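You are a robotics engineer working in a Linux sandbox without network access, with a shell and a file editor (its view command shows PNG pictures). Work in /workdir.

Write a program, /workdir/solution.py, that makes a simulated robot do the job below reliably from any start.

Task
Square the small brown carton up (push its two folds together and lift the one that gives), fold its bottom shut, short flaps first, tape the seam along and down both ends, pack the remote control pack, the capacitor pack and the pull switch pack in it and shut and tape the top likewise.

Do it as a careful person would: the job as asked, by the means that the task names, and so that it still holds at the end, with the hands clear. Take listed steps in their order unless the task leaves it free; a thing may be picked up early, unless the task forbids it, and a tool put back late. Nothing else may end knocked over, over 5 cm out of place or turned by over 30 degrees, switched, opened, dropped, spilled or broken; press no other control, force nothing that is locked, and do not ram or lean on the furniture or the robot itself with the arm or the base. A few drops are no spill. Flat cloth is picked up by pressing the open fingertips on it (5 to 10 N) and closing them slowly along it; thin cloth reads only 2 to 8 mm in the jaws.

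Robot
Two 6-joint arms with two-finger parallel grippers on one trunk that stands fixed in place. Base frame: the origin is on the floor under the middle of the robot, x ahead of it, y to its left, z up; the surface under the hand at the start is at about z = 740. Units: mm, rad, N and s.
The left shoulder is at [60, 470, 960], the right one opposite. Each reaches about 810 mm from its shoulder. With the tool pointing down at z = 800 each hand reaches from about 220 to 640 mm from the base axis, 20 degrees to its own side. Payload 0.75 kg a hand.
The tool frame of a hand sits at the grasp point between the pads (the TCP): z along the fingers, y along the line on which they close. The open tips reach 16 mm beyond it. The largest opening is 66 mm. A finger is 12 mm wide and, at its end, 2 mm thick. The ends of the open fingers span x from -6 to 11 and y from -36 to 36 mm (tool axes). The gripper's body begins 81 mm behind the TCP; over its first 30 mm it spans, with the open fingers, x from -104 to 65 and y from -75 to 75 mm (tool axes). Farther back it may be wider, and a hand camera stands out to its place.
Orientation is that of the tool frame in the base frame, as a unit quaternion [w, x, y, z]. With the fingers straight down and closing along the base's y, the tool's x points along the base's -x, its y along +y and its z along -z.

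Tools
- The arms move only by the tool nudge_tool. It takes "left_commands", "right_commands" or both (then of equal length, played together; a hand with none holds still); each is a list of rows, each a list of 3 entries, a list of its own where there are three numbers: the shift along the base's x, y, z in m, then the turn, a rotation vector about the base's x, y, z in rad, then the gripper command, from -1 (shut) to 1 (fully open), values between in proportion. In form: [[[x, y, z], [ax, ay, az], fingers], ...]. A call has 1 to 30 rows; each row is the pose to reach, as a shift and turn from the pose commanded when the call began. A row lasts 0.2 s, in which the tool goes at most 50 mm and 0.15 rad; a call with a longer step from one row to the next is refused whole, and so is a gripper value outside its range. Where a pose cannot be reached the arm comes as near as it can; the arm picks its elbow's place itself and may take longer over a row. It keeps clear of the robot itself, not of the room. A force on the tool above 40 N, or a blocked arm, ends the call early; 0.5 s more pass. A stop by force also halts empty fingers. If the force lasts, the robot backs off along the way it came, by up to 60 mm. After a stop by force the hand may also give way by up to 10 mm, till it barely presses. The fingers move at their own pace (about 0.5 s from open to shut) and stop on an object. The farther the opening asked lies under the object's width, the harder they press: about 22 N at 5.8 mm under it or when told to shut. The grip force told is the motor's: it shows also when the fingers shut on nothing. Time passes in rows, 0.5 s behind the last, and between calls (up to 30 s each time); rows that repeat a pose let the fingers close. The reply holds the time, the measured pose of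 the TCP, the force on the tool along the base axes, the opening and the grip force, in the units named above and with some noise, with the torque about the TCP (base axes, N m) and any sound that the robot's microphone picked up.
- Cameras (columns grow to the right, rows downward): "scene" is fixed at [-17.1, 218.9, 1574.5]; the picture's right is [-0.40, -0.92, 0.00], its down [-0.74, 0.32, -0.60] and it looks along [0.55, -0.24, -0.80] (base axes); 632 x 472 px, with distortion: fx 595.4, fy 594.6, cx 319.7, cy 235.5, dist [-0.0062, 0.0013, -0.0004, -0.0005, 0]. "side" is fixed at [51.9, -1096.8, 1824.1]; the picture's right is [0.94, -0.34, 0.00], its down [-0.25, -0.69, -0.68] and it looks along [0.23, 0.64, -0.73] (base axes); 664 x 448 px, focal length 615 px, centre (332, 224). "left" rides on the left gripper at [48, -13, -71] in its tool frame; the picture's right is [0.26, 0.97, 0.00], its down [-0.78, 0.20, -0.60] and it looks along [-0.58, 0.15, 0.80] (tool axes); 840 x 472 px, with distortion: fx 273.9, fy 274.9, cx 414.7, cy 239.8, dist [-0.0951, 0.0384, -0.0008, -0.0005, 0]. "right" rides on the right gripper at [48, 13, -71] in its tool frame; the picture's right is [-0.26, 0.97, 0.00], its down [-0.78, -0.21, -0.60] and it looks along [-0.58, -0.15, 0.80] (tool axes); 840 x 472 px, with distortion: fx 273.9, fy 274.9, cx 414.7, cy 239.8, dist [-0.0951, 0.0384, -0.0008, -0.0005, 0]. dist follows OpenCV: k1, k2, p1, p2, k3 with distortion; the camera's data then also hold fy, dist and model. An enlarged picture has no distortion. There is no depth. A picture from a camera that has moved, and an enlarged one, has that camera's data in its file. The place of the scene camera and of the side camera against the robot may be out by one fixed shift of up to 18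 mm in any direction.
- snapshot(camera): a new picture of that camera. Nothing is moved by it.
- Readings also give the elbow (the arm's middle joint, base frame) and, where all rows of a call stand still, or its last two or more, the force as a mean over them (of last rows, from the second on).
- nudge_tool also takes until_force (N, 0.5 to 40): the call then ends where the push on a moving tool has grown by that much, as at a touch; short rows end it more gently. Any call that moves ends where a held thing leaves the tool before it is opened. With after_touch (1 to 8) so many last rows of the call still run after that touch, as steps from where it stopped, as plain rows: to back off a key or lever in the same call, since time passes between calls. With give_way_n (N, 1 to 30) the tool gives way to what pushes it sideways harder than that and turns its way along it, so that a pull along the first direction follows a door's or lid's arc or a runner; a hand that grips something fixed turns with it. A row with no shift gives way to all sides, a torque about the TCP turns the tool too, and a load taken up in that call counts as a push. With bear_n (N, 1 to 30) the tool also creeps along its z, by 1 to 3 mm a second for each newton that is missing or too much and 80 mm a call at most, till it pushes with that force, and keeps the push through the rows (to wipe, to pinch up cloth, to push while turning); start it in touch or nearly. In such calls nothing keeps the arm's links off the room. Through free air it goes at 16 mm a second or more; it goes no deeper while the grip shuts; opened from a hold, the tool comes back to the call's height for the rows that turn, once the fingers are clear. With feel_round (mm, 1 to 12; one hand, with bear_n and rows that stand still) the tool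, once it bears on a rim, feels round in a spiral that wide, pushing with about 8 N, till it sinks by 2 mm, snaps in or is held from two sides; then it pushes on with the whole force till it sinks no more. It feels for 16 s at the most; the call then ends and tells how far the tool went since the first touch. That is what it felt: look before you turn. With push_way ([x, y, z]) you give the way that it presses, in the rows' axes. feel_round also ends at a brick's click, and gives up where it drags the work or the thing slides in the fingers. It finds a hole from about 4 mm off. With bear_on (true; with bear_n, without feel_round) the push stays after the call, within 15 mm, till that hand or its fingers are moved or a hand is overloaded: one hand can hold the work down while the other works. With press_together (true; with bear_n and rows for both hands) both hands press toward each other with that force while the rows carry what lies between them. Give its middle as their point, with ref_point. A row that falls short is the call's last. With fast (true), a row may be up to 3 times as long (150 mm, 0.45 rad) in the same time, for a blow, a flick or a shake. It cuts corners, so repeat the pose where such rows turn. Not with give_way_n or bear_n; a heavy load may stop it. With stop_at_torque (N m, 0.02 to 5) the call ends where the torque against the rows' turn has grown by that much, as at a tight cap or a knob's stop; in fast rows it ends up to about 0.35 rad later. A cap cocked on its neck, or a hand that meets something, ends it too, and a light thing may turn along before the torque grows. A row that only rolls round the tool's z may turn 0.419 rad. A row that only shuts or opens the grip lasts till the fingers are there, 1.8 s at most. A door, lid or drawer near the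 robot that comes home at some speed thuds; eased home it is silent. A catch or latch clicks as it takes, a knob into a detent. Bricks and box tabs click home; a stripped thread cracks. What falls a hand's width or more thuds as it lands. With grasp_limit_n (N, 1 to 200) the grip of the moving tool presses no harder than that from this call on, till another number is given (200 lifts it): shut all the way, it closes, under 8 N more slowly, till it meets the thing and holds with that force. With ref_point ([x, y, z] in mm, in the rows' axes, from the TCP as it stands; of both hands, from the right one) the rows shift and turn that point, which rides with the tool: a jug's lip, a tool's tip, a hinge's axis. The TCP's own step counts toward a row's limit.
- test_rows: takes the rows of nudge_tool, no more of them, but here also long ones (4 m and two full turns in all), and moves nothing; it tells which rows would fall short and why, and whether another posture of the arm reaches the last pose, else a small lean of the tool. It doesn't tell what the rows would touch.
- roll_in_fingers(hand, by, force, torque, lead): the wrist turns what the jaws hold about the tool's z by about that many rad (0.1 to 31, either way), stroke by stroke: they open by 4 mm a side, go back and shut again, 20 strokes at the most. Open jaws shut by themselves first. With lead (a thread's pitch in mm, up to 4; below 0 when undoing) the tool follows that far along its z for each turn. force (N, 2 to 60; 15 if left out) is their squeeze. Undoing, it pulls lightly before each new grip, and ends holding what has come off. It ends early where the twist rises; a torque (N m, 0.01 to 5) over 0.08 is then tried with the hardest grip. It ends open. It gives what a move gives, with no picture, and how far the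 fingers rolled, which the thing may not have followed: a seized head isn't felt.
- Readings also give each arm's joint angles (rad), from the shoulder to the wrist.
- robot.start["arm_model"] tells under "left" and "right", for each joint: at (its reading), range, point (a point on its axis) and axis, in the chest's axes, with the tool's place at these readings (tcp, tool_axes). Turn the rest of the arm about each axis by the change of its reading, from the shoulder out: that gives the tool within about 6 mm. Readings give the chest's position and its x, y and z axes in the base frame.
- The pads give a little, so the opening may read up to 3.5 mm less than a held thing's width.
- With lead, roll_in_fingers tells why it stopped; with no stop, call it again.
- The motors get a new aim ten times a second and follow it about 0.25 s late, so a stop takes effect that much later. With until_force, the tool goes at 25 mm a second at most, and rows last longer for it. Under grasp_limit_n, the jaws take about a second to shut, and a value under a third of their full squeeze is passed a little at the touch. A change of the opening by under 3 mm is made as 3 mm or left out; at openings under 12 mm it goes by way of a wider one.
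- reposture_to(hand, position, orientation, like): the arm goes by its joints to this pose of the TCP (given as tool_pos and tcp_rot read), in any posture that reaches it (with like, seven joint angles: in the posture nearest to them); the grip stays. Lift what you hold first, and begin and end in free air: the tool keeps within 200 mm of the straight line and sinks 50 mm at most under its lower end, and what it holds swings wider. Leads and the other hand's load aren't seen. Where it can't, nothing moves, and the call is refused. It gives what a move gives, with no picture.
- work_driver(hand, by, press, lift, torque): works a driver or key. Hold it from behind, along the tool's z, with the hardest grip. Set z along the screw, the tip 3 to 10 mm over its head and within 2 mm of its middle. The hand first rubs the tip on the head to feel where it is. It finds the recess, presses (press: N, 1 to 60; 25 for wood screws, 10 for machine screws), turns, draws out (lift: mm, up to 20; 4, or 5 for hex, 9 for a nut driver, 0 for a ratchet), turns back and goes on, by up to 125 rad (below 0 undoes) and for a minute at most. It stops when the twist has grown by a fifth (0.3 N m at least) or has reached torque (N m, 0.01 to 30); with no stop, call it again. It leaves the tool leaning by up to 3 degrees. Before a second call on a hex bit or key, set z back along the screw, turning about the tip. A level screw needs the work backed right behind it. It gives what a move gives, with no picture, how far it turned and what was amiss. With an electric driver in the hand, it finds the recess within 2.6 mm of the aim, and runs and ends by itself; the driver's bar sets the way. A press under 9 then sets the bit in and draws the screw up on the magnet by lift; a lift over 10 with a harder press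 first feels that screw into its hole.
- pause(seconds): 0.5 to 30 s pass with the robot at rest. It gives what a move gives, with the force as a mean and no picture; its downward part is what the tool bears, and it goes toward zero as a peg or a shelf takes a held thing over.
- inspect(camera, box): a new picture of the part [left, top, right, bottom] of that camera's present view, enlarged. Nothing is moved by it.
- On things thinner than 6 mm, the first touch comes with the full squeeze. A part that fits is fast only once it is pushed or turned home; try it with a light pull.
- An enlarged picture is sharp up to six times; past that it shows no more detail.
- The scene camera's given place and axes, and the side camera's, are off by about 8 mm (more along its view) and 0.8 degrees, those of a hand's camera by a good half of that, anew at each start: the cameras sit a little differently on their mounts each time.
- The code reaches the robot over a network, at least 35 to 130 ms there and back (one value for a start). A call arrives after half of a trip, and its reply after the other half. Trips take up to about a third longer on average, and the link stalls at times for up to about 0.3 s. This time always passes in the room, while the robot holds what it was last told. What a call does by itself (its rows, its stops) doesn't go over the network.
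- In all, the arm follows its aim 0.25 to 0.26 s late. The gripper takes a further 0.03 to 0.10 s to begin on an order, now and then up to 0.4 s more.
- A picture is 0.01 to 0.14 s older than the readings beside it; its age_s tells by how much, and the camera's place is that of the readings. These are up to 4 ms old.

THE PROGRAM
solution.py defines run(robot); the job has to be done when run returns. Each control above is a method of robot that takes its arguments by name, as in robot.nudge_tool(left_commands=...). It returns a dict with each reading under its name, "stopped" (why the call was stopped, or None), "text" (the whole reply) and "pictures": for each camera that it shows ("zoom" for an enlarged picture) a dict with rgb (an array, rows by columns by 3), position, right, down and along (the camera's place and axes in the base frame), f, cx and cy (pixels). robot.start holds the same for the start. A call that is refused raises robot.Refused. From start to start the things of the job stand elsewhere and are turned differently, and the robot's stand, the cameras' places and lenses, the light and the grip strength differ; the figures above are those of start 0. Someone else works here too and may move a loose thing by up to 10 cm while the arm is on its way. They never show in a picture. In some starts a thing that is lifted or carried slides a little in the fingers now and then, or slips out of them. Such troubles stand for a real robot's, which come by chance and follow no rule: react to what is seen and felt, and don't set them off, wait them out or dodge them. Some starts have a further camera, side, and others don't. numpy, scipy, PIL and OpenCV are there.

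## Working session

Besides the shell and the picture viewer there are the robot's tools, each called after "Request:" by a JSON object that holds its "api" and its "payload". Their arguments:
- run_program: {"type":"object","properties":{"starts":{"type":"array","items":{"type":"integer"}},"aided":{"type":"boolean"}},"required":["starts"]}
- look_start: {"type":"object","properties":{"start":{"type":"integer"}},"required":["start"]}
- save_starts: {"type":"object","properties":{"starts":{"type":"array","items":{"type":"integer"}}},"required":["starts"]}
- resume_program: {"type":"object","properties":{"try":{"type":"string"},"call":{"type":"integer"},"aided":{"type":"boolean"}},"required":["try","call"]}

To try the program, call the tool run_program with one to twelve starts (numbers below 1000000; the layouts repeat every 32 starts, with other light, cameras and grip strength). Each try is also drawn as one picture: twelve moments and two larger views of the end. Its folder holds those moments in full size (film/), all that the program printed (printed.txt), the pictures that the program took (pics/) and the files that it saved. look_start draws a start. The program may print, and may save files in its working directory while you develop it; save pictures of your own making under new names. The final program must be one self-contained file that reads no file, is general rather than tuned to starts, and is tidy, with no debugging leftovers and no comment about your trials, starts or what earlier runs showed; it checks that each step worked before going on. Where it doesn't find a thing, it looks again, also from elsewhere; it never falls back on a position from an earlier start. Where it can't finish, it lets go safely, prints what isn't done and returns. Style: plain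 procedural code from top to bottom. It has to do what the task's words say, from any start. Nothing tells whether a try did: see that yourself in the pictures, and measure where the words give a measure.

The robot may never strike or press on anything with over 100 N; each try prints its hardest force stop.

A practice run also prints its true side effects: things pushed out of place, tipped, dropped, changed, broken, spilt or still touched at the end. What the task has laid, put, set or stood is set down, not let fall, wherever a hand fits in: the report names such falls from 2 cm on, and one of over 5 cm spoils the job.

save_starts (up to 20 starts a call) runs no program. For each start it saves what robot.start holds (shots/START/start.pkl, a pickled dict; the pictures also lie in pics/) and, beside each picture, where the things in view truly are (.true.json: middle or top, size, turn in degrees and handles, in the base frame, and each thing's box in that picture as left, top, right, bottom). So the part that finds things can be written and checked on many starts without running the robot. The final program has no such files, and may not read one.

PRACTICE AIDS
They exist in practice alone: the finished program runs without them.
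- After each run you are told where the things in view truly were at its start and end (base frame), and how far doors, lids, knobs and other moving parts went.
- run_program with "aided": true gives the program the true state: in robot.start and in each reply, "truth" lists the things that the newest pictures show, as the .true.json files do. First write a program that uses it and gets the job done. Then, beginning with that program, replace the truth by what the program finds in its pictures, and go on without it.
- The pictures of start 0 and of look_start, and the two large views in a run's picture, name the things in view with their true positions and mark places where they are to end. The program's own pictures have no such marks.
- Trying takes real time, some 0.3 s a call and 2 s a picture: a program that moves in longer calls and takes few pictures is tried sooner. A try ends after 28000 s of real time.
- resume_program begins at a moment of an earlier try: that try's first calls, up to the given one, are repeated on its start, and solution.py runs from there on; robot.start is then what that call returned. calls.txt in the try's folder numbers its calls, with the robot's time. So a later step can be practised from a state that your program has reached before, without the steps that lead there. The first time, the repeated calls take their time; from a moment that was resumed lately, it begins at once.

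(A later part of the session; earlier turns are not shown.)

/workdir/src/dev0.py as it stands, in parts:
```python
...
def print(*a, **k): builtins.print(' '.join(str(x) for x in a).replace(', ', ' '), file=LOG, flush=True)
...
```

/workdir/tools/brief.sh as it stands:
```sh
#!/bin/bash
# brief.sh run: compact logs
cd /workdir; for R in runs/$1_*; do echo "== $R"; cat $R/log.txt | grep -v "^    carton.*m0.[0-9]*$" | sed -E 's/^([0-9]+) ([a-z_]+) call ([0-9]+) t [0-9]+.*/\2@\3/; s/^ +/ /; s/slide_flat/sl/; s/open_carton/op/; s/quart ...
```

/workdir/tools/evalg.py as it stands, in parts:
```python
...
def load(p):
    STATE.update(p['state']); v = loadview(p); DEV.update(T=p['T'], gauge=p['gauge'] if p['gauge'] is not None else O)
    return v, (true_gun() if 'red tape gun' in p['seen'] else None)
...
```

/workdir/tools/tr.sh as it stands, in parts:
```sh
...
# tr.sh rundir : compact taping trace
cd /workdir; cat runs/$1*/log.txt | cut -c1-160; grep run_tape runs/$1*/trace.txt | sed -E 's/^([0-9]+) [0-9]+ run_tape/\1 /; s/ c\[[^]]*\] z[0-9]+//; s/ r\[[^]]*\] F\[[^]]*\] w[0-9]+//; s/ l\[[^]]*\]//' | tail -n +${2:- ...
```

Request:
{"api": "run_program", "payload": {"starts": [0,23,25,2,17], "aided": true}}

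```text
start 0: the program ran to its end; ended at 425 s after 213 calls; force stops 0; side effects: none; picture: runs/079_start0/film.png
truly, at the start (base frame, mm): small brown carton middle [415.0, 64.0, 742.0], turned -75.0 degrees; remote control pack middle [645.0, -129.0, 755.0], turned -82.0 degrees; small brown carton inside top [372.0, 52.0, 818.0], turned -75.0 degrees; capacitor pack middle [635.0, -303.0, 759.0], turned -115.0 degrees; pull switch pack middle [533.0, -262.0, 757.0], turned -92.0 degrees; small brown carton left bottom flap middle [324.0, 76.0, 748.0], turned to 0.0 degrees (shut 90.0, open 0.0); small brown carton left wall middle [406.0, 98.0, 748.0], turned to 2.0 degrees (shut 90.0, open 0.0); small brown carton front bottom flap middle [329.0, 41.0, 742.0], turned to 0.0 degrees (shut 90.0, open 0.0); small brown carton left top flap middle [488.0, 119.0, 748.0], turned to 0.0 degrees (shut 90.0, open 0.0); small brown carton front top flap middle [500.0, 87.0, 742.0], turned to 0.0 degrees (shut 90.0, open 0.0); small brown carton back bottom flap middle [368.0, -104.0, 751.0], turned to 0.0 degrees (shut 90.0, open 0.0); small brown carton back wall middle [453.0, -81.0, 751.0], turned to 178.0 degrees (shut 90.0, open 0.0); small brown carton right bottom flap middle [380.0, -137.0, 744.0], turned to -0.0 degrees (shut 90.0, open 0.0); small brown carton right wall middle [463.0, -115.0, 744.0], turned to 2.0 degrees (shut 90.0, open 0.0); red tape gun middle [422.0, 311.0, 769.0], turned 9.0 degrees; small brown carton back top flap middle [539.0, -58.0, 751.0], turned to 0.0 degrees (shut 90.0, open 0.0)
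truly, at the end (base frame, mm): small brown carton middle [739.0, 232.0, 866.0], turned 59.0 degrees; remote control pack middle [645.0, -129.0, 755.0], turned -82.0 degrees; small brown carton inside top [674.0, 272.0, 911.0], turned 59.0 degrees; capacitor pack middle [635.0, -303.0, 759.0], turned -115.0 degrees; pull switch pack middle [533.0, -262.0, 757.0], turned -92.0 degrees; red tape gun middle [428.0, 314.0, 769.0], turned 12.0 degrees; small brown carton back bottom flap middle [633.0, 295.0, 940.0], turned to 52.9 degrees (shut 90.0, open 0.0); small brown carton back wall middle [607.0, 311.0, 866.0], turned to 89.4 degrees (shut 90.0, open 0.0); small brown carton left bottom flap middle [634.0, 209.0, 915.0], turned to 87.6 degrees (shut 90.0, open 0.0); small brown carton left wall middle [615.0, 176.0, 866.0], turned to 90.6 degrees (shut 90.0, open 0.0); small brown carton back top flap middle [607.0, 311.0, 778.0], turned to 0.5 degrees (shut 90.0, open 0.0); small brown carton right bottom flap middle [712.0, 334.0, 915.0], turned to 86.7 degrees (shut 90.0, open 0.0); small brown carton front bottom flap middle [718.0, 245.0, 946.0], turned to 40.4 degrees (shut 90.0, open 0.0); small brown carton left top flap middle [615.0, 176.0, 782.0], turned to -0.0 degrees (shut 90.0, open 0.0); small brown carton right wall middle [731.0, 367.0, 866.0], turned to 90.6 degrees (shut 90.0, open 0.0)
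truly, parts that move: small brown carton left bottom flap turns from 90 (shut) to 0 (open) degrees: 0 at the start, 0 to 140.8 on the way, 87.6 at the end; small brown carton left wall turns from 90 (shut) to 0 (open) degrees: 2 at the start, 2 to 135 on the way, 90.6 at the end; small brown carton front bottom flap turns from 90 (shut) to 0 (open) degrees: 0 at the start, 0 to 90.4 on the way, 40.4 at the end; small brown carton left top flap turns from 90 (shut) to 0 (open) degrees: 0 at the start, 0 to 0 on the way, -0 at the end; small brown carton front top flap turns from 90 (shut) to 0 (open) degrees: 0 at the start, -4.9 to 1.6 on the way, 1.6 at the end; small brown carton back bottom flap turns from 90 (shut) to 0 (open) degrees: 0 at the start, 0 to 90.4 on the way, 52.9 at the end; small brown carton back wall turns from 90 (shut) to 0 (open) degrees: 178 at the start, 45 to 178 on the way, 89.4 at the end; small brown carton right bottom flap turns from 90 (shut) to 0 (open) degrees: -0 at the start, -4.2 to 140.8 on the way, 86.7 at the end

start 23: the program ran to its end; ended at 1657 s after 818 calls; force stops 0; side effects: none; picture: runs/079_start23/film.png
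truly, at the start (base frame, mm): small brown carton middle [420.0, 36.0, 742.0], turned -103.0 degrees; remote control pack middle [575.0, -154.0, 755.0], turned -91.0 degrees; small brown carton inside top [377.0, 46.0, 818.0], turned -103.0 degrees; capacitor pack middle [573.0, -318.0, 759.0], turned -89.0 degrees; pull switch pack middle [469.0, -361.0, 757.0], turned -107.0 degrees; small brown carton left bottom flap middle [346.0, 90.0, 748.0], turned to 0.0 degrees (shut 90.0, open 0.0); small brown carton front bottom flap middle [334.0, 56.0, 742.0], turned to 0.0 degrees (shut 90.0, open 0.0); small brown carton left wall middle [429.0, 70.0, 748.0], turned to 2.0 degrees (shut 90.0, open 0.0); small brown carton back bottom flap middle [299.0, -89.0, 751.0], turned to 0.0 degrees (shut 90.0, open 0.0); small brown carton left top flap middle [511.0, 50.0, 748.0], turned to 0.0 degrees (shut 90.0, open 0.0); red tape gun middle [435.0, 244.0, 769.0], turned -2.0 degrees; small brown carton front top flap middle [507.0, 15.0, 742.0], turned to 0.0 degrees (shut 90.0, open 0.0); small brown carton back wall middle [386.0, -110.0, 751.0], turned to 178.0 degrees (shut 90.0, open 0.0); small brown carton right wall middle [378.0, -144.0, 744.0], turned to 2.0 degrees (shut 90.0, open 0.0); small brown carton right bottom flap middle [295.0, -125.0, 744.0], turned to -0.0 degrees (shut 90.0, open 0.0); small brown carton right top flap middle [460.0, -164.0, 744.0], turned to -0.0 degrees (shut 90.0, open 0.0)
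truly, at the end (base frame, mm): small brown carton middle [358.0, -60.0, 792.0], turned -146.0 degrees; remote control pack middle [354.0, -12.0, 762.0], turned -146.0 degrees; small brown carton inside top [315.0, 3.0, 748.0], turned -146.0 degrees; capacitor pack middle [342.0, 61.0, 766.0], turned -143.0 degrees; pull switch pack middle [264.0, 15.0, 764.0], turned -144.0 degrees; red tape gun middle [432.0, 244.0, 769.0], turned -1.0 degrees; small brown carton left top flap middle [376.0, 44.0, 839.0], turned to 90.0 degrees (shut 90.0, open 0.0); small brown carton back top flap middle [292.0, 34.0, 843.0], turned to 90.3 degrees (shut 90.0, open 0.0); small brown carton front top flap middle [337.0, -29.0, 843.0], turned to 90.3 degrees (shut 90.0, open 0.0); small brown carton back wall middle [271.0, 66.0, 792.0], turned to 90.8 degrees (shut 90.0, open 0.0); small brown carton left wall middle [407.0, 66.0, 792.0], turned to 89.2 degrees (shut 90.0, open 0.0); small brown carton right top flap middle [253.0, -38.0, 839.0], turned to 90.0 degrees (shut 90.0, open 0.0); small brown carton right wall middle [222.0, -60.0, 792.0], turned to 89.2 degrees (shut 90.0, open 0.0); small brown carton left bottom flap middle [376.0, 44.0, 745.0], turned to 89.7 degrees (shut 90.0, open 0.0); small brown carton back bottom flap middle [292.0, 34.0, 742.0], turned to 90.0 degrees (shut 90.0, open 0.0); small brown carton front bottom flap middle [337.0, -29.0, 742.0], turned to 90.0 degrees (shut 90.0, open 0.0)
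truly, parts that move: small brown carton left bottom flap turns from 90 (shut) to 0 (open) degrees: 0 at the start, 0 to 140.3 on the way, 89.7 at the end; small brown carton front bottom flap turns from 90 (shut) to 0 (open) degrees: 0 at the start, 0 to 90.4 on the way, 90 at the end; small brown carton left wall turns from 90 (shut) to 0 (open) degrees: 2 at the start, 2 to 135 on the way, 89.2 at the end; small brown carton back bottom flap turns from 90 (shut) to 0 (open) degrees: 0 at the start, 0 to 90.4 on the way, 90 at the end; small brown carton left top flap turns from 90 (shut) to 0 (open) degrees: 0 at the start, -3.8 to 134.5 on the way, 90 at the end; small brown carton front top flap turns from 90 (shut) to 0 (open) degrees: 0 at the start, -134.6 to 90.4 on the way, 90.3 at the end; small brown carton back wall turns from 90 (shut) to 0 (open) degrees: 178 at the start, 45 to 178 on the way, 90.8 at the end; small brown carton right wall turns from 90 (shut) to 0 (open) degrees: 2 at the start, 2 to 135 on the way, 89.2 at the end

start 25: the program ran to its end; ended at 1061 s after 527 calls; force stops 0; side effects: none; picture: runs/079_start25/film.png
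truly, at the start (base frame, mm): small brown carton middle [378.0, 115.0, 742.0], turned -90.0 degrees; remote control pack middle [573.0, -40.0, 755.0], turned -91.0 degrees; small brown carton inside top [333.0, 115.0, 818.0], turned -90.0 degrees; capacitor pack middle [573.0, -215.0, 759.0], turned -88.0 degrees; pull switch pack middle [483.0, -225.0, 757.0], turned -91.0 degrees; small brown carton left wall middle [378.0, 150.0, 748.0], turned to 2.0 degrees (shut 90.0, open 0.0); small brown carton left top flap middle [463.0, 150.0, 748.0], turned to 0.0 degrees (shut 90.0, open 0.0); small brown carton front top flap middle [467.0, 115.0, 742.0], turned to 0.0 degrees (shut 90.0, open 0.0); small brown carton left bottom flap middle [293.0, 150.0, 748.0], turned to 0.0 degrees (shut 90.0, open 0.0); small brown carton front bottom flap middle [289.0, 115.0, 742.0], turned to 0.0 degrees (shut 90.0, open 0.0); small brown carton back wall middle [378.0, -35.0, 751.0], turned to 178.0 degrees (shut 90.0, open 0.0); small brown carton back top flap middle [467.0, -35.0, 751.0], turned to 0.0 degrees (shut 90.0, open 0.0); small brown carton back bottom flap middle [289.0, -35.0, 751.0], turned to 0.0 degrees (shut 90.0, open 0.0); red tape gun middle [418.0, 355.0, 769.0], turned 10.0 degrees; small brown carton right wall middle [378.0, -70.0, 744.0], turned to 2.0 degrees (shut 90.0, open 0.0); carton leaflet middle [738.0, 60.0, 873.0], turned -90.0 degrees
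truly, at the end (base frame, mm): small brown carton middle [387.0, -29.0, 792.0], turned -136.0 degrees; remote control pack middle [372.0, 20.0, 762.0], turned -134.0 degrees; small brown carton inside top [334.0, 26.0, 748.0], turned -136.0 degrees; capacitor pack middle [351.0, 89.0, 766.0], turned -133.0 degrees; pull switch pack middle [282.0, 31.0, 764.0], turned -137.0 degrees; red tape gun middle [412.0, 353.0, 769.0], turned 10.0 degrees; small brown carton left top flap middle [387.0, 76.0, 839.0], turned to 90.2 degrees (shut 90.0, open 0.0); small brown carton back top flap middle [306.0, 53.0, 843.0], turned to 90.3 degrees (shut 90.0, open 0.0); small brown carton left wall middle [415.0, 103.0, 792.0], turned to 89.2 degrees (shut 90.0, open 0.0); small brown carton back wall middle [280.0, 81.0, 792.0], turned to 90.8 degrees (shut 90.0, open 0.0); small brown carton right top flap middle [280.0, -25.0, 839.0], turned to 90.4 degrees (shut 90.0, open 0.0); small brown carton right wall middle [253.0, -51.0, 792.0], turned to 89.2 degrees (shut 90.0, open 0.0); small brown carton front top flap middle [361.0, -2.0, 843.0], turned to 90.3 degrees (shut 90.0, open 0.0); small brown carton left bottom flap middle [387.0, 76.0, 745.0], turned to 89.7 degrees (shut 90.0, open 0.0); small brown carton back bottom flap middle [306.0, 53.0, 742.0], turned to 90.0 degrees (shut 90.0, open 0.0); blue plug middle [604.0, -458.0, 746.0], turned 179.0 degrees
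truly, parts that move: small brown carton left wall turns from 90 (shut) to 0 (open) degrees: 2 at the start, 2 to 135 on the way, 89.2 at the end; small brown carton left top flap turns from 90 (shut) to 0 (open) degrees: 0 at the start, -3.8 to 134.5 on the way, 90.2 at the end; small brown carton front top flap turns from 90 (shut) to 0 (open) degrees: 0 at the start, -135.3 to 90.4 on the way, 90.3 at the end; small brown carton left bottom flap turns from 90 (shut) to 0 (open) degrees: 0 at the start, -4.8 to 141.2 on the way, 89.7 at the end; small brown carton front bottom flap turns from 90 (shut) to 0 (open) degrees: 0 at the start, 0 to 90.5 on the way, 90 at the end; small brown carton back wall turns from 90 (shut) to 0 (open) degrees: 178 at the start, 45 to 178 on the way, 90.8 at the end; small brown carton back top flap turns from 90 (shut) to 0 (open) degrees: 0 at the start, -128.3 to 90.4 on the way, 90.3 at the end; small brown carton back bottom flap turns from 90 (shut) to 0 (open) degrees: 0 at the start, 0 to 90.5 on the way, 90 at the end

start 2: the program ran to its end; ended at 968 s after 545 calls; force stops 0; side effects: spares carton right is still touched; picture: runs/079_start2/film.png
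truly, at the start (base frame, mm): remote control pack middle [560.0, -170.0, 755.0], turned -112.0 degrees; small brown carton inside top [349.0, 31.0, 818.0], turned -92.0 degrees; capacitor pack middle [584.0, -300.0, 759.0], turned -99.0 degrees; pull switch pack middle [496.0, -300.0, 757.0], turned -83.0 degrees; small brown carton left bottom flap middle [310.0, 68.0, 748.0], turned to 0.0 degrees (shut 90.0, open 0.0); small brown carton left wall middle [395.0, 64.0, 748.0], turned to 2.0 degrees (shut 90.0, open 0.0); small brown carton front bottom flap middle [304.0, 33.0, 742.0], turned to 0.0 degrees (shut 90.0, open 0.0); small brown carton left top flap middle [480.0, 61.0, 748.0], turned to 0.0 degrees (shut 90.0, open 0.0); small brown carton front top flap middle [482.0, 26.0, 742.0], turned to 0.0 degrees (shut 90.0, open 0.0); small brown carton back bottom flap middle [298.0, -117.0, 751.0], turned to 0.0 degrees (shut 90.0, open 0.0); small brown carton back wall middle [387.0, -120.0, 751.0], turned to 178.0 degrees (shut 90.0, open 0.0); small brown carton right wall middle [385.0, -156.0, 744.0], turned to 2.0 degrees (shut 90.0, open 0.0); small brown carton right bottom flap middle [300.0, -152.0, 744.0], turned to -0.0 degrees (shut 90.0, open 0.0); small brown carton right top flap middle [470.0, -159.0, 744.0], turned to -0.0 degrees (shut 90.0, open 0.0); small brown carton back top flap middle [475.0, -124.0, 751.0], turned to 0.0 degrees (shut 90.0, open 0.0); red tape gun middle [404.0, 278.0, 769.0], turned 25.0 degrees
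truly, at the end (base frame, mm): small brown carton middle [355.0, -84.0, 792.0], turned -146.0 degrees; remote control pack middle [351.0, -35.0, 762.0], turned -149.0 degrees; small brown carton inside top [312.0, -21.0, 748.0], turned -146.0 degrees; capacitor pack middle [337.0, 37.0, 766.0], turned -144.0 degrees; pull switch pack middle [263.0, -6.0, 764.0], turned -148.0 degrees; red tape gun middle [223.0, 202.0, 767.0], turned 84.0 degrees; small brown carton front top flap middle [342.0, -66.0, 874.0], turned to 36.4 degrees (shut 90.0, open 0.0); small brown carton right top flap middle [249.0, -62.0, 841.0], turned to 86.7 degrees (shut 90.0, open 0.0); small brown carton back top flap middle [280.0, 22.0, 873.0], turned to 37.9 degrees (shut 90.0, open 0.0); small brown carton right wall middle [218.0, -84.0, 792.0], turned to 89.1 degrees (shut 90.0, open 0.0); small brown carton left top flap middle [372.0, 20.0, 841.0], turned to 86.6 degrees (shut 90.0, open 0.0); small brown carton left wall middle [403.0, 41.0, 792.0], turned to 89.1 degrees (shut 90.0, open 0.0); small brown carton back wall middle [267.0, 42.0, 792.0], turned to 90.9 degrees (shut 90.0, open 0.0); small brown carton right bottom flap middle [249.0, -62.0, 745.0], turned to 89.7 degrees (shut 90.0, open 0.0); small brown carton front bottom flap middle [333.0, -53.0, 742.0], turned to 90.0 degrees (shut 90.0, open 0.0); teal t-shirt middle [430.0, 630.0, 762.0], its own corners (two of the hem, then the upper outer ends) [[379.0, 607.0, 743.0], [434.0, 636.0, 742.0], [462.0, 568.0, 741.0], [386.0, 745.0, 741.0]], the middle of its top edge [475.0, 665.0, 742.0], 22% lying open
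truly, parts that move: small brown carton left bottom flap turns from 90 (shut) to 0 (open) degrees: 0 at the start, -0.2 to 141.2 on the way, 89.7 at the end; small brown carton left wall turns from 90 (shut) to 0 (open) degrees: 2 at the start, 2 to 135 on the way, 89.1 at the end; small brown carton front bottom flap turns from 90 (shut) to 0 (open) degrees: 0 at the start, 0 to 90.4 on the way, 90 at the end; small brown carton left top flap turns from 90 (shut) to 0 (open) degrees: 0 at the start, -5.4 to 134.5 on the way, 86.6 at the end; small brown carton front top flap turns from 90 (shut) to 0 (open) degrees: 0 at the start, -134.1 to 90.4 on the way, 36.4 at the end; small brown carton back bottom flap turns from 90 (shut) to 0 (open) degrees: 0 at the start, 0 to 90.4 on the way, 90 at the end; small brown carton back wall turns from 90 (shut) to 0 (open) degrees: 178 at the start, 45 to 178 on the way, 90.9 at the end; small brown carton right wall turns from 90 (shut) to 0 (open) degrees: 2 at the start, 2 to 135 on the way, 89.1 at the end

start 17: the program ran to its end; ended at 881 s after 452 calls; force stops 0; side effects: none; picture: runs/079_start17/film.png
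truly, at the start (base frame, mm): remote control pack middle [599.0, -56.0, 755.0], turned -77.0 degrees; small brown carton inside top [363.0, 139.0, 818.0], turned -110.0 degrees; capacitor pack middle [602.0, -240.0, 759.0], turned -60.0 degrees; pull switch pack middle [476.0, -211.0, 757.0], turned -94.0 degrees; small brown carton left bottom flap middle [337.0, 186.0, 748.0], turned to 0.0 degrees (shut 90.0, open 0.0); small brown carton front bottom flap middle [321.0, 154.0, 742.0], turned to 0.0 degrees (shut 90.0, open 0.0); small brown carton left wall middle [417.0, 157.0, 748.0], turned to 2.0 degrees (shut 90.0, open 0.0); small brown carton back bottom flap middle [270.0, 13.0, 751.0], turned to 0.0 degrees (shut 90.0, open 0.0); small brown carton back wall middle [354.0, -17.0, 751.0], turned to 178.0 degrees (shut 90.0, open 0.0); small brown carton left top flap middle [497.0, 128.0, 748.0], turned to 0.0 degrees (shut 90.0, open 0.0); small brown carton front top flap middle [488.0, 94.0, 742.0], turned to 0.0 degrees (shut 90.0, open 0.0); small brown carton right bottom flap middle [262.0, -21.0, 744.0], turned to -0.0 degrees (shut 90.0, open 0.0); small brown carton right wall middle [342.0, -50.0, 744.0], turned to 2.0 degrees (shut 90.0, open 0.0); small brown carton back top flap middle [437.0, -47.0, 751.0], turned to 0.0 degrees (shut 90.0, open 0.0); small brown carton right top flap middle [421.0, -79.0, 744.0], turned to -0.0 degrees (shut 90.0, open 0.0); red tape gun middle [421.0, 384.0, 769.0], turned 14.0 degrees
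truly, at the end (base frame, mm): small brown carton middle [383.0, -31.0, 792.0], turned -140.0 degrees; remote control pack middle [374.0, 18.0, 762.0], turned -137.0 degrees; small brown carton inside top [333.0, 28.0, 748.0], turned -140.0 degrees; capacitor pack middle [356.0, 89.0, 766.0], turned -137.0 degrees; pull switch pack middle [282.0, 35.0, 764.0], turned -140.0 degrees; red tape gun middle [420.0, 383.0, 769.0], turned 14.0 degrees; small brown carton left top flap middle [389.0, 74.0, 839.0], turned to 90.0 degrees (shut 90.0, open 0.0); small brown carton back top flap middle [306.0, 56.0, 843.0], turned to 90.3 degrees (shut 90.0, open 0.0); small brown carton left wall middle [417.0, 100.0, 792.0], turned to 89.0 degrees (shut 90.0, open 0.0); small brown carton back wall middle [282.0, 85.0, 792.0], turned to 91.0 degrees (shut 90.0, open 0.0); small brown carton right top flap middle [276.0, -20.0, 839.0], turned to 90.0 degrees (shut 90.0, open 0.0); small brown carton front top flap middle [358.0, -2.0, 843.0], turned to 90.3 degrees (shut 90.0, open 0.0); small brown carton right wall middle [247.0, -45.0, 792.0], turned to 89.0 degrees (shut 90.0, open 0.0); small brown carton left bottom flap middle [389.0, 74.0, 745.0], turned to 89.7 degrees (shut 90.0, open 0.0); small brown carton back bottom flap middle [306.0, 56.0, 742.0], turned to 90.0 degrees (shut 90.0, open 0.0); blue plug middle [604.0, -458.0, 746.0], turned 179.0 degrees
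truly, parts that move: small brown carton left bottom flap turns from 90 (shut) to 0 (open) degrees: 0 at the start, -0.8 to 141.4 on the way, 89.7 at the end; small brown carton front bottom flap turns from 90 (shut) to 0 (open) degrees: 0 at the start, -1.1 to 90.4 on the way, 90 at the end; small brown carton left wall turns from 90 (shut) to 0 (open) degrees: 2 at the start, 2 to 135 on the way, 89 at the end; small brown carton back bottom flap turns from 90 (shut) to 0 (open) degrees: 0 at the start, -0.8 to 90.4 on the way, 90 at the end; small brown carton back wall turns from 90 (shut) to 0 (open) degrees: 178 at the start, 45 to 178 on the way, 91 at the end; small brown carton left top flap turns from 90 (shut) to 0 (open) degrees: 0 at the start, -2.1 to 134.5 on the way, 90 at the end; small brown carton front top flap turns from 90 (shut) to 0 (open) degrees: 0 at the start, -134 to 90.4 on the way, 90.3 at the end; small brown carton right bottom flap turns from 90 (shut) to 0 (open) degrees: -0 at the start, -3.8 to 141.2 on the way, 89.7 at the end
```

```bash
cd /workdir; W=2600 tools/brief.sh 079 | sed -E 's/survey[^s]*edge/edge/'
```

```text
== runs/079_start0
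edge 240 [1 1 0 0] [0 1 0 0] [3 0 -1 0] [1 0 -1 0] sl@38 op@53 op@75 q@95 drag@112 sh@129 lo@145 tk@158  gun 47 [-57 -17 -16] off [0 0 -8] tp@174 While trying to tape the seam: the tape gun does not hang in the hand as it should back_off@176 pb@181  poor look [392 0 22 88 89 90 90 90] 0.24  poor look [392 -14 24 78 70 93 52 90] 0.19  poor look [451 14 63 87 90 90 92 90] 0.14  poor look [324 10 14 90 89 90 91 90] 0.15 Stopped: the carton is not to be made out. Not done: shut and tape its bottom turn it over pack the three packs shut and tape its top. back_off@205 END call 213 t 425 real 489 

== runs/079_start17
edge 192 [-3 1 0 0] [2 4 0 0] [6 2 0 0] [4 1 -2 0] sl@38 op@53 q@75 drag@92 sh@109 lo@126 tk@139  gun 47 [-49 -17 -11] off [1 4 7] tp@155  gun 48 [-51 -17 -10] off [4 3 1] pb@178  carton [340 28 39 90 84 80 82 82] m0.63 | off [2 -2 -1 0 -7 -10 -9 -8] dz 0  seam 9  end + ###########...  end - ###########... shove@194  poor look [360 -30 94 89 85 76 80 79] 0.59  carton [358 -30 93 89 86 74 84 78] m0.70 | off [2 0 0 -1 -4 -17 -6 -13] dz 0 q@206 q@223 sp@240 drag@256 pack@273  in carton True [25 -30 -30] pack@295 pack@305  in carton True [58 34 -26] pack@328  in carton True [-32 39 -28] drag@349 sh@367 lo@384 tk@398  gun 48 [-52 -17 -12] off [1 7 0] tp@414  gun 47 [-55 -17 -10] off [4 3 3] pb@434  seam 11  end + ##############  end - ############## END call 452 t 881 real 1038 

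== runs/079_start2
edge 189 [-2 0 0 0] [0 2 -1 0] [3 2 0 0] [-1 0 0 0] sl@46 op@61 q@83 drag@99 sh@117 lo@133 tk@146  gun 46 [-51 -17 -16] off [0 1 4] tp@162  gun 46 [-52 -17 -15] off [0 1 -2] pb@183  seam 11  end + ###########...  end - ############.. shove@199 q@207 q@224 drag@241 sp@259 drag@275 pack@292  in carton True [26 -36 -30] pack@314  in carton True [56 30 -26] pack@336  in carton True [-29 35 -28] drag@355 sh@372 lo@389 tk@403  gun 48 [-51 -17 -14] off [0 2 3] tp@419  STOP 420 stopped in row 6 (left hand): the held thing left the tool; the commanded pose is now the measured o  420 heard: thud While trying to tape the seam: an arm was stopped: stopped in row 6 (left hand): the held thing left the tool; the commanded pose is now the measured one back_off@422 lo@433 tk@446 While trying to tape the seam: the tape gun is not to be seen back_off@458 lo@468 tk@480 While trying to tape the seam: the tape gun is not to be seen back_off@492 lo@502 tk@515 While trying to tape the seam: the tape gun is not to be seen back_off@527 Stopped: could not tape the seam. Not done: shut and tape its top. back_off@537 END call 545 t 968 real 1163 

== runs/079_start23
edge 195 [-2 0 1 0] [2 1 -1 0] [6 1 5 0] [2 0 -2 0] sl@38 op@53 q@75 drag@92 sh@110 lo@127 tk@140  gun 47 [-54 -17 -13] off [0 4 -2] tp@156  gun 48 [-55 -17 -13] off [2 3 -7] pb@195  seam 11  end + ..............  end - ############.. lo@211 tk@224  gun 47 [-54 -17 -12] off [0 4 -1] tp@240  gun 48 [-54 -17 -13] off [3 4 -6] pb@278  seam 11  end + ..............  end - ############.. lo@294 tk@307  gun 51 [-56 -17 -7] off [0 3 -1] tp@322  gun 50 [-57 -17 -7] off [3 5 2] pb@345  seam 11  end + ###########...  end - ############.. shove@361 q@370 q@386 drag@403 sp@420 pack@436  in carton True [23 -31 -30] pack@457 While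 trying to pack the capacitor pack: the fingers missed the capacitor pack back_off@465 pack@475 pack@485  in carton True [58 35 -26] pack@505  in carton True [-33 40 -28] drag@524 sh@541 lo@558 tk@572  gun 50 [-56 -17 -7] off [-1 3 -3] tp@587  gun 50 [-56 -17 -8] off [2 6 0] While trying to tape the seam: the right arm cannot reach [259. -70. 889.] back_off@598 pb@603  seam 9  end + ........######  end - #########..... lo@619 tk@632  gun 47 [-54 -17 -12] off [0 4 -2] tp@648  gun 48 [-54 -17 -13] off [2 4 -8] While trying to tape the seam: the right arm cannot reach [260. -71. 889.] back_off@668 pb@673  seam 9  end + .......#######  end - ##########.... lo@689 tk@701  gun 47 [-54 -17 -12] off [0 4 -3] tp@717  gun 48 [-55 -17 -12] off [4 5 -9] While trying to tape the seam: the right arm cannot reach [266. -73. 892.] back_off@728 pb@733  seam 9  end + ........######  end - ###########... lo@749 tk@762  gun 48 [-55 -17 -12] off [0 3 -5] tp@778  gun 48 [-54 -17 -13] off [3 4 -9] While trying to tape the seam: the right arm cannot reach [266. -74. 892.] back_off@789 pb@794  seam 9  end + ........######  end - ##########.... Stopped: could not tape the seam. Not done: shut and tape its top. back_off@810 END call 818 t 1657 real 2070 

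== runs/079_start25
edge 189 [4 -1 0 0] [-1 -2 -1 0] [-3 -4 -1 0] [-3 -2 -1 0] sl@38 op@52 q@73 drag@90 sh@107 lo@123 tk@136  gun 48 [-51 -17 -15] off [3 -3 3] tp@152  gun 48 [-51 -17 -14] off [4 -1 1] pb@177  seam 11  end + ..............  end - ###########... lo@193 tk@206  gun 47 [-49 -17 -13] off [3 -2 7] tp@222  gun 49 [-50 -17 -13] off [4 -1 -4] pb@245  carton [338 28 42 89 84 90 79 90] m0.62 | off [0 0 1 -1 -6 -1 -12 -1] dz 0  seam 11  end + ###########...  end - ############.. shove@261  carton [348 -11 91 90 85 90 79 90] m0.78 | off [0 0 0 0 -5 -1 -12 -1] dz 0 q@269 q@286 drag@303 sp@320 drag@336 pack@353  in carton True [24 -27 -30] pack@375  in carton True [57 35 -26] pack@397  in carton True [-33 36 -28] drag@417 sh@434 lo@451 tk@465  gun 47 [-48 -17 -13] off [3 -2 5] tp@481  gun 48 [-48 -17 -13] off [3 1 5] pb@509  seam 11  end + ##############  end - ############## END call 527 t 1061 real 1276 
```

```bash
cd /workdir; f() { awk -v a=$2 -v b=$3 '$1>=a && $1<=b' runs/$1/trace.txt | sed -E 's/^([0-9]+) [0-9]+ run_tape/\1 /; s/ c\[[^]]*\] z[0-9]+//; s/ r\[[^]]*\] F\[[^]]*\] w[0-9]+//; s/ l\[[^]]*\]//' | cut -c1-70; }; paste <(f 079_start23 157 195) <(f 079_start25 153 177) | column -t -s $'\t'
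```

```text
bash: column: command not found
```

```bash
cd /workdir; awk '$1>=168 && $1<=192' runs/079_start0/trace.txt | cut -c1-170;  awk '$1>=414 && $1<=422' runs/079_start2/trace.txt | cut -c1-170; grep -A3 "left the tool" runs/069_start11/log.txt | head -5 | cut -c1-200; python3 tools/evalg.py 079_start0 079_start2 v | cut -c1-190 | head -8
```

```text
168 341 take_gun+11 l[381 285 763] F[0 0 3] w53 c[332 23 40 90 90 92 90 92] z866
169 344 take_gun+13 l[380 286 762] F[-2 0 4] w22 c[332 23 40 90 90 92 90 92] z866
170 347 take_gun+20 l[382 284 896] F[2 -1 -7] w22 c[332 23 41 89 90 92 90 92] z866 rol[329 71 -99] b45
171 348 take_gun+21 l[382 284 896] F[3 -2 -7] w22 c[332 23 41 89 90 92 90 92] z866 rol[329 71 -98] b45
172 350 take_gun+22 l[382 284 994] F[1 0 -8] w22 c[332 23 41 90 90 92 90 92] z866 rol[328 71 -2] b45
174 357 take_gun+24 l[416 300 1096] F[5 -4 -2] w22 c[331 23 41 90 90 92 90 92] z866 rol[245 194 35] b45
175 361 run_tape+25 l[217 -99 1131] F[-1 8 -9] w22 c[331 23 41 90 90 92 90 92] z866 rol[-148 7 68] b45
177 362 back_off+6 l[215 -99 1132] F[0 -4 -1] w22 c[331 23 41 90 90 92 90 92] z866 rol[-152 11 69] b45
178 363 back_off+6 r[380 47 935] F[-1 -2 3] w66 c[330 25 41 90 87 90 88 90] z867 rol[-152 9 69] b45
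179 365 back_off+21 l[216 -60 1125] F[2 -10 -2] w22 c[331 25 41 90 86 90 88 90] z867 rol[-123 40 64] b45
180 366 back_off+20 r[380 47 936] F[0 -1 4] w66 c[331 25 41 90 86 90 87 90] z867 rol[-123 40 63] b45
181 368 back_off+21 r[381 6 1059] F[1 1 -4] w66 c[332 20 41 89 53 88 53 88] z866 rol[-121 44 64] b45
182 372 put_gun_back+7 l[416 298 1127] F[4 -4 -1] w22 c[479 303 -2 89 52 88 40 88] z866 rol[-85 20 66] b45
183 378 put_gun_back+8 l[452 299 958] F[-5 3 -3] w22 c[602 292 72 91 24 90 90 90] z866 rol[35 -36 70] b9
184 380 put_gun_back+9 l[452 297 912] F[-1 1 7] w21 c[609 287 72 91 33 89 70 88] z866 rol[30 -23 90] b-13
185 383 put_gun_back+11 l[420 292 868] F[2 1 9] w25 c[629 279 72 91 40 88 59 88] z866 rol[24 30 60] b-19
186 387 put_gun_back+13 l[376 287 762] F[0 0 4] w21 c[675 270 59 90 40 88 53 87] z866 rol[-29 98 -101] b1
187 388 put_gun_back+14 l[375 286 761] F[-1 1 2] w49 c[675 270 59 90 40 88 53 87] z866 rol[-29 98 -97] b-0
188 390 put_gun_back+17 l[376 284 912] F[0 0 -4] w49 c[675 270 59 90 40 88 53 87] z866
414 788 take_gun+13 l[375 241 764] F[-2 0 -1] w22 c[316 8 38 91 90 91 90 91] z792
415 791 take_gun+20 l[372 242 896] F[1 0 -8] w22 c[316 8 38 91 90 91 90 91] z792 rol[317 87 -28] b47
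416 792 take_gun+21 l[372 242 897] F[2 0 -7] w22 c[316 8 38 91 90 91 90 91] z792 rol[318 87 -27] b47
417 793 take_gun+22 l[371 242 994] F[0 0 -7] w22 c[316 8 38 91 90 91 90 91] z792 rol[311 87 65] b48
419 800 take_gun+24 l[413 298 1092] F[5 -4 -3] w22 c[316 8 38 91 90 91 90 91] z792 rol[269 197 109] b48
420 802 run_tape+25 l[288 222 1160] F[0 0 0] w0 c[316 8 38 91 90 90 90 90] z792 thud
421 803 run_tape+25 l[288 222 1160] F[0 1 -4] w0 c[316 8 38 91 90 90 90 90] z792
422 804 run_tape+25 r[368 25 859] F[-2 -2 3] w66 c[316 8 38 91 89 90 90 90] z792
   STOP 269 stopped in row 3 (left hand): the held thing left the tool; the commanded pose is now the measured o
While trying to pack the remote control pack: an arm was stopped: stopped in row 3 (left hand): the held thing left the tool; the commanded pose is now the measured one
16 back_off call 271 t 541
Stopped: the left arm cannot reach [ 593.  156. 1036.]. Not done: pack the three packs, shut and tape its top.
17 back_off call 274 t 544
079_start0 173 take met 0.68 [46.9, -56.8, -15.6, -7.8, 3.4] off [0, 0, -8] | beta 45 pry -3.8 lean -9.1 tcp [-57.4, -16.4, -15.9] roller [154, 15, 126]
079_start0 176 run_ met 0.25 [50.0, -50.5, -8.6, -6.4, 1.9] off [1, -1, -8] | beta 45 pry -3.7 lean -8.4 tcp [-56.4, -17.8, -16.0] roller [154, 14, 125]
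079_start2 161 take met 0.69 [45.6, -51.4, -15.6, -0.2, -0.0] off [0, 1, 4] | beta 46 pry 0.5 lean 1.1 tcp [-51.8, -17.4, -14.3] roller [142, 32, 129]
079_start2 164 run_ met 0.50 [46.4, -51.8, -15.3, -0.5, 0.0] off [0, 1, -2] | beta 46 pry 0.4 lean -2.1 tcp [-52.1, -16.6, -14.1] roller [144, 32, 127]
079_start2 418 take met 0.63 [47.9, -51.2, -13.6, -0.3, -0.1] off [0, 2, 3] | beta 48 pry 0.5 lean 0.1 tcp [-51.3, -16.7, -12.6] roller [136, 33, 134]
079_start23 154 take met 0.82 [47.2, -54.2, -12.6, -0.5, 0.9] off [0, 4, -2] | beta 48 pry 0.3 lean 0.7 tcp [-54.5, -17.4, -16.2] roller [142, 31, 133]
079_start23 158 run_ met 0.60 [48.1, -54.6, -12.8, -0.9, 0.7] off [2, 3, -7] | beta 46 pry -0.5 lean -0.7 tcp [-52.8, -15.0, -13.9] roller [143, 31, 129]
079_start23 238 take met 0.82 [47.3, -53.7, -12.5, -0.6, 0.9] off [0, 4, -1] | beta 47 pry 0.1 lean 2.5 tcp [-54.7, -17.4, -15.9] roller [142, 31, 133]
```

```bash
cd /workdir; ls runs/079_start2/film | tr '\n' ' '; sed -n 418,424p runs/079_start2/calls.txt | cut -c1-200; python3 -c "
from PIL import Image
im=Image.open('runs/079_start2/film.png'); print(im.size)"
```

```text
00_0s.png 01_40s.png 02_84s.png 03_107s.png 04_162s.png 05_230s.png 06_334s.png 07_460s.png 08_634s.png 09_743s.png 10_869s.png 11_968s.png 418 794.0 s snapshot
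419 800.2 s nudge_tool
420 802.5 s nudge_tool
421 803.3 s reposture_to
422 804.1 s reposture_to
423 804.9 s reposture_to
424 805.7 s reposture_to
(1280, 1000)
```

View /workdir/runs/079_start2/film.png

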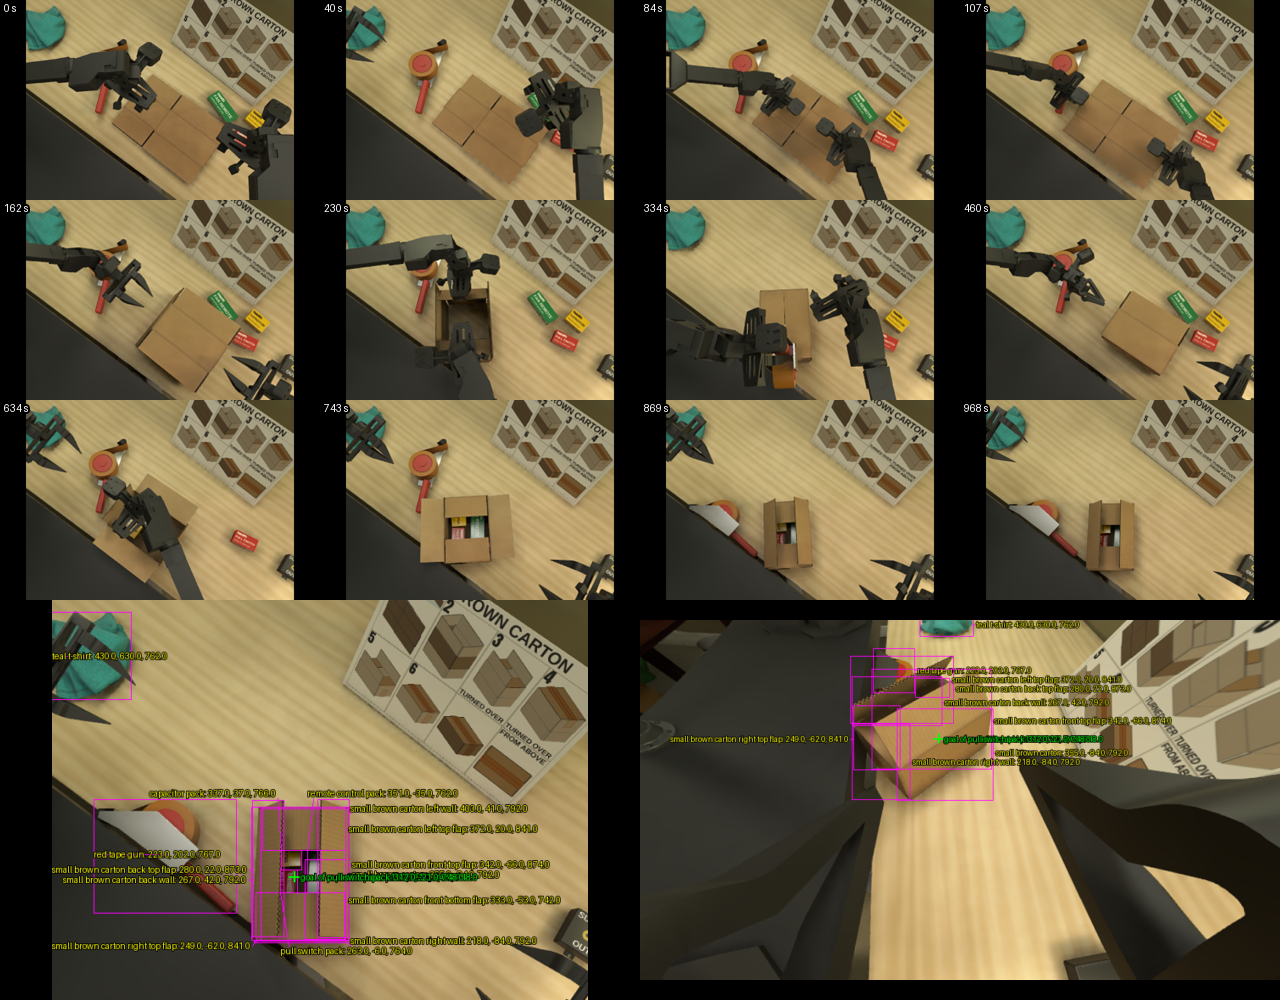

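```bash
cd /workdir; python3 - <<'E'
import glob,json,collections
N=collections.defaultdict(list)
for f in glob.glob('shots/*/pics/*.true.json'):
    for t in json.load(open(f))['things']:
        if 'small brown' not in t['name'] and 'pack' not in t['name']: N[t['name']].append((int(f.split('/')[1]),t['centre'],t['size']))
for n,v in N.items(): print(n,len({x[0] for x in v}),v[0],v[-1])
E
tail -5 runs/079_start2/calls.txt; tail -3 runs/079_start2/printed.txt; python3 -c "
from PIL import Image
Image.open('runs/079_start2/film/11_968s.png').save('view/a.png'); print(Image.open('view/a.png').size)"
```

```text
red tape gun 27 (3, [452.0, 317.0, 769.0], [307.0, 125.0, 58.0]) (28, [418.0, 355.0, 769.0], [307.0, 125.0, 58.0])
blue plug 2 (9, [604.0, -458.0, 746.0], [13.0, 13.0, 46.0]) (14, [554.0, -458.0, 746.0], [13.0, 13.0, 46.0])
green plug 1 (9, [640.0, -458.0, 746.0], [13.0, 13.0, 46.0]) (9, [640.0, -458.0, 746.0], [13.0, 13.0, 46.0])
red plug 1 (9, [676.0, -458.0, 746.0], [13.0, 13.0, 46.0]) (9, [676.0, -458.0, 746.0], [13.0, 13.0, 46.0])
carton leaflet 6 (11, [784.0, 137.0, 873.0], [420.0, 193.0, 265.0]) (10, [767.0, 78.0, 873.0], [420.0, 193.0, 265.0])
541 964.1 s nudge_tool
542 965.1 s nudge_tool
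543 966.4 s nudge_tool
544 967.5 s reposture_to
545 968.5 s reposture_to
(640, 400)
```

View /workdir/view/a.png

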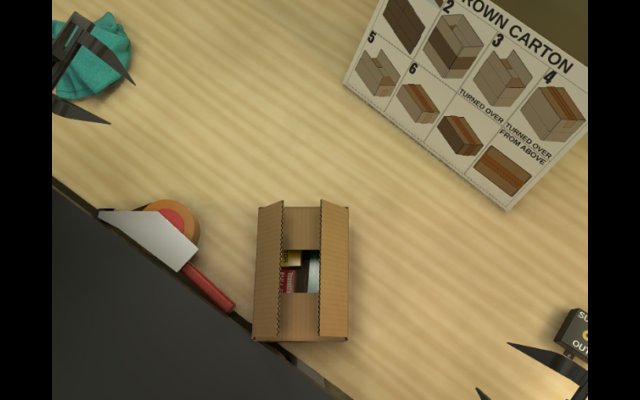

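```bash
cd /workdir; f() { awk -v a=$2 -v b=$3 '$1>=a && $1<=b' runs/$1/trace.txt | sed -E 's/^([0-9]+) [0-9]+ run_tape/\1 /; s/ c\[[^]]*\] z[0-9]+//; s/ r\[[^]]*\] F\[[^]]*\] w[0-9]+//; s/ l\[[^]]*\]//; s/ w2[0-9]//' | cut -c1-70; }; paste <(f 079_start23 157 195) <(f 079_start25 153 177) | expand -t 62; awk '$1>=586 && $1<=598' runs/079_start23/trace.txt | cut -c1-170; grep -B3 -A1 "call 587" runs/079_start23/log.txt | cut -c1-120
```

```text
157 +25 F[-1 11 -9] rol[-142 5 68] b46                        153 +25 F[-2 10 -9] rol[-148 -3 72] b47
159 +28 F[0 -3 -2] rol[-142 1 6] b47                          155 +28 F[2 -12 -3] rol[-148 -7 1] b47
160 +32 F[-1 -14 -2] rol[-129 5 -2] b46                       156 +29 F[0 -3 -7] rol[-146 -5 7] b47
161 +34 F[-6 8 -10] rol[-129 6 50] b46 rip                    157 +32 F[-2 -14 -3] rol[-129 -3 6] b47 rip
162 +40 F[-2 11 -10] rol[-91 -3 85] b47 rip                   158 +34 F[-4 6 -6] rol[-120 -4 63] b46 rip rip
163 +42 F[0 -9 6] rol[-73 6 67] b46 rip                       159 +40 F[-2 10 -9] rol[-108 -10 93] b48
164 +43 rol[-75 5 66] b46                                     160 +42 F[2 -10 3] rol[-79 -4 67] b47 rip
165 +44 F[-2 1 5] rol[59 2 69] b46 rip rip rip rip            161 +43 rol[-77 -4 67] b47
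166 +44 F[-4 2 1] rol[81 2 68] b46 rip                        162 +44 F[-6 3 -3] rol[75 0 68] b47 rip rip rip rip rip
167 +45 rol[81 1 68] b45                                      163 +44 F[-6 4 -3] rol[85 -1 68] b48
168 +52 F[-8 1 -1] rol[104 4 68] b46 rip                      164 +45 rol[86 -1 68] b48
169 +55 F[-9 2 -1] rol[104 4 69] b45                          165 +52 F[-7 2 -1] rol[107 -1 69] b48 rip
170 +55 F[-8 2 -1] rol[110 4 68] b46                          166 +55 F[-7 1 -4] rol[115 0 65] b48
171 +55 F[-10 3 -4] rol[131 4 45] b46                         167 +55 F[-8 1 -5] rol[121 2 60] b47
172 +59 F[-7 4 -3] rol[127 10 33] b43                         168 +59 F[-8 1 -2] rol[102 1 70] b48
173 +61 F[3 2 -2] rol[128 21 -19] b38                         169 +61 F[2 0 8] rol[78 -1 70] b46 rip
174 +49 F[2 0 -7] rol[153 20 68] b38                          170 +66 F[8 -2 2] rol[56 7 70] b44 rip
175 +51 F[1 -1 5] rol[78 21 70] b36 rip                       171 +66 F[8 -2 4] rol[47 9 71] b43 rip
176 +52 F[-8 2 -2] rol[106 24 69] b36                         172 +66 F[8 -2 6] rol[43 10 71] b42
177 +55 F[-8 2 -1] rol[106 24 69] b36                         173 +66 F[7 -2 8] rol[39 11 70] b41
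178 +55 F[-9 0 -2] rol[109 24 69] b36                         174 +66 F[5 -1 10] rol[34 11 70] b41 rip
179 +55 F[-9 1 -6] rol[143 29 32] b35                         175 +67 F[-8 3 -8] rol[153 17 85] b42 snap
180 +59 F[-10 3 -3] rol[129 30 31] b34                        176 +68 rol[152 19 84] b42
181 +61 F[5 1 -2] rol[133 54 -23] b25 snap                    177 +69 F[-2 0 -6] rol[184 60 142] b41
182 +49 F[1 0 -8] rol[160 46 66] b27                          
183 +51 F[6 0 5] rol[129 94 58] b15                           
184 +52 F[-8 3 -4] rol[135 59 30] b30                         
185 +55 F[-6 1 -4] rol[132 58 19] b30                         
186 +59 F[-8 3 -3] rol[131 70 7] b25                          
187 +61 F[4 1 -2] rol[135 90 -38] b17                         
188 +66 F[8 -1 -6] rol[132 97 -15] b15                        
189 +66 F[11 0 -3] rol[140 95 -5] b15                         
190 +66 F[12 -1 -2] rol[147 98 1] b13                         
191 +66 F[12 0 -1] rol[150 101 10] b11                        
192 +66 F[10 -1 -1] rol[153 104 16] b10                       
193 +67 F[-6 2 -7] rol[157 16 44] b44                         
194 +68 rol[156 16 44] b44                                    
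195 +69 F[2 0 -7] rol[191 56 100] b44                         
587 1197 take_gun+24 l[408 299 1094] F[5 -4 -2] w22 c[316 1 35 91 90 91 90 91] z792 rol[262 221 108] b49
588 1202 run_tape+25 l[183 -105 1055] F[0 8 -7] w22 c[316 1 35 90 90 90 90 90] z792 rol[-142 0 68] b50
590 1204 run_tape+28 l[178 -114 1014] F[0 -5 11] w22 c[316 1 35 90 90 90 90 90] z792 rol[-142 2 29] b45
591 1205 run_tape+29 l[176 -112 1013] F[1 -2 15] w22 c[316 1 35 90 90 90 90 90] z792 rol[-144 -2 27] b46
592 1206 run_tape+32 l[194 -99 1013] F[-3 -8 11] w24 r[370 18 858] F[6 5 15] w66 c[316 1 35 90 90 90 90 90] z792 rol[-145 1 26] b47
593 1209 run_tape+34 l[199 -93 1030] F[-4 3 -7] w24 r[369 18 858] F[7 5 16] w66 c[316 1 35 90 90 90 90 90] z792 rol[-129 13 45] b47 rip
594 1211 run_tape+40 l[203 -92 1060] F[0 4 -7] w22 r[369 18 858] F[-2 -5 13] w66 c[316 1 35 90 90 90 90 90] z792 rol[-100 4 77] b50
595 1214 run_tape+42 l[236 -65 1053] F[0 -7 10] w22 c[316 1 35 90 90 90 90 90] z792 rol[-73 4 66] b49 rip
596 1216 run_tape+43 r[445 -62 948] F[5 4 -1] w66 c[316 1 35 90 90 90 90 90] z792 rol[-74 6 66] b49
597 1223 run_tape+44 l[415 60 1041] F[-5 3 4] w23 c[316 1 35 90 90 90 90 90] z792 rol[42 0 67] b49 rip rip rip rip
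598 1225 run_tape+44 l[440 79 1035] F[-6 3 3] w23 c[316 1 35 90 90 90 90 90] z792 rol[61 2 68] b49 rip
    carton [315 -1 35 91 86 90 90 90] m0.91
32 take_gun call 572 t 1169
    gun 50 [-56 -17 -7] off [-1 3 -3]
33 run_tape call 587 t 1197 0
    gun 50 [-56 -17 -8] off [2 6 0]
```

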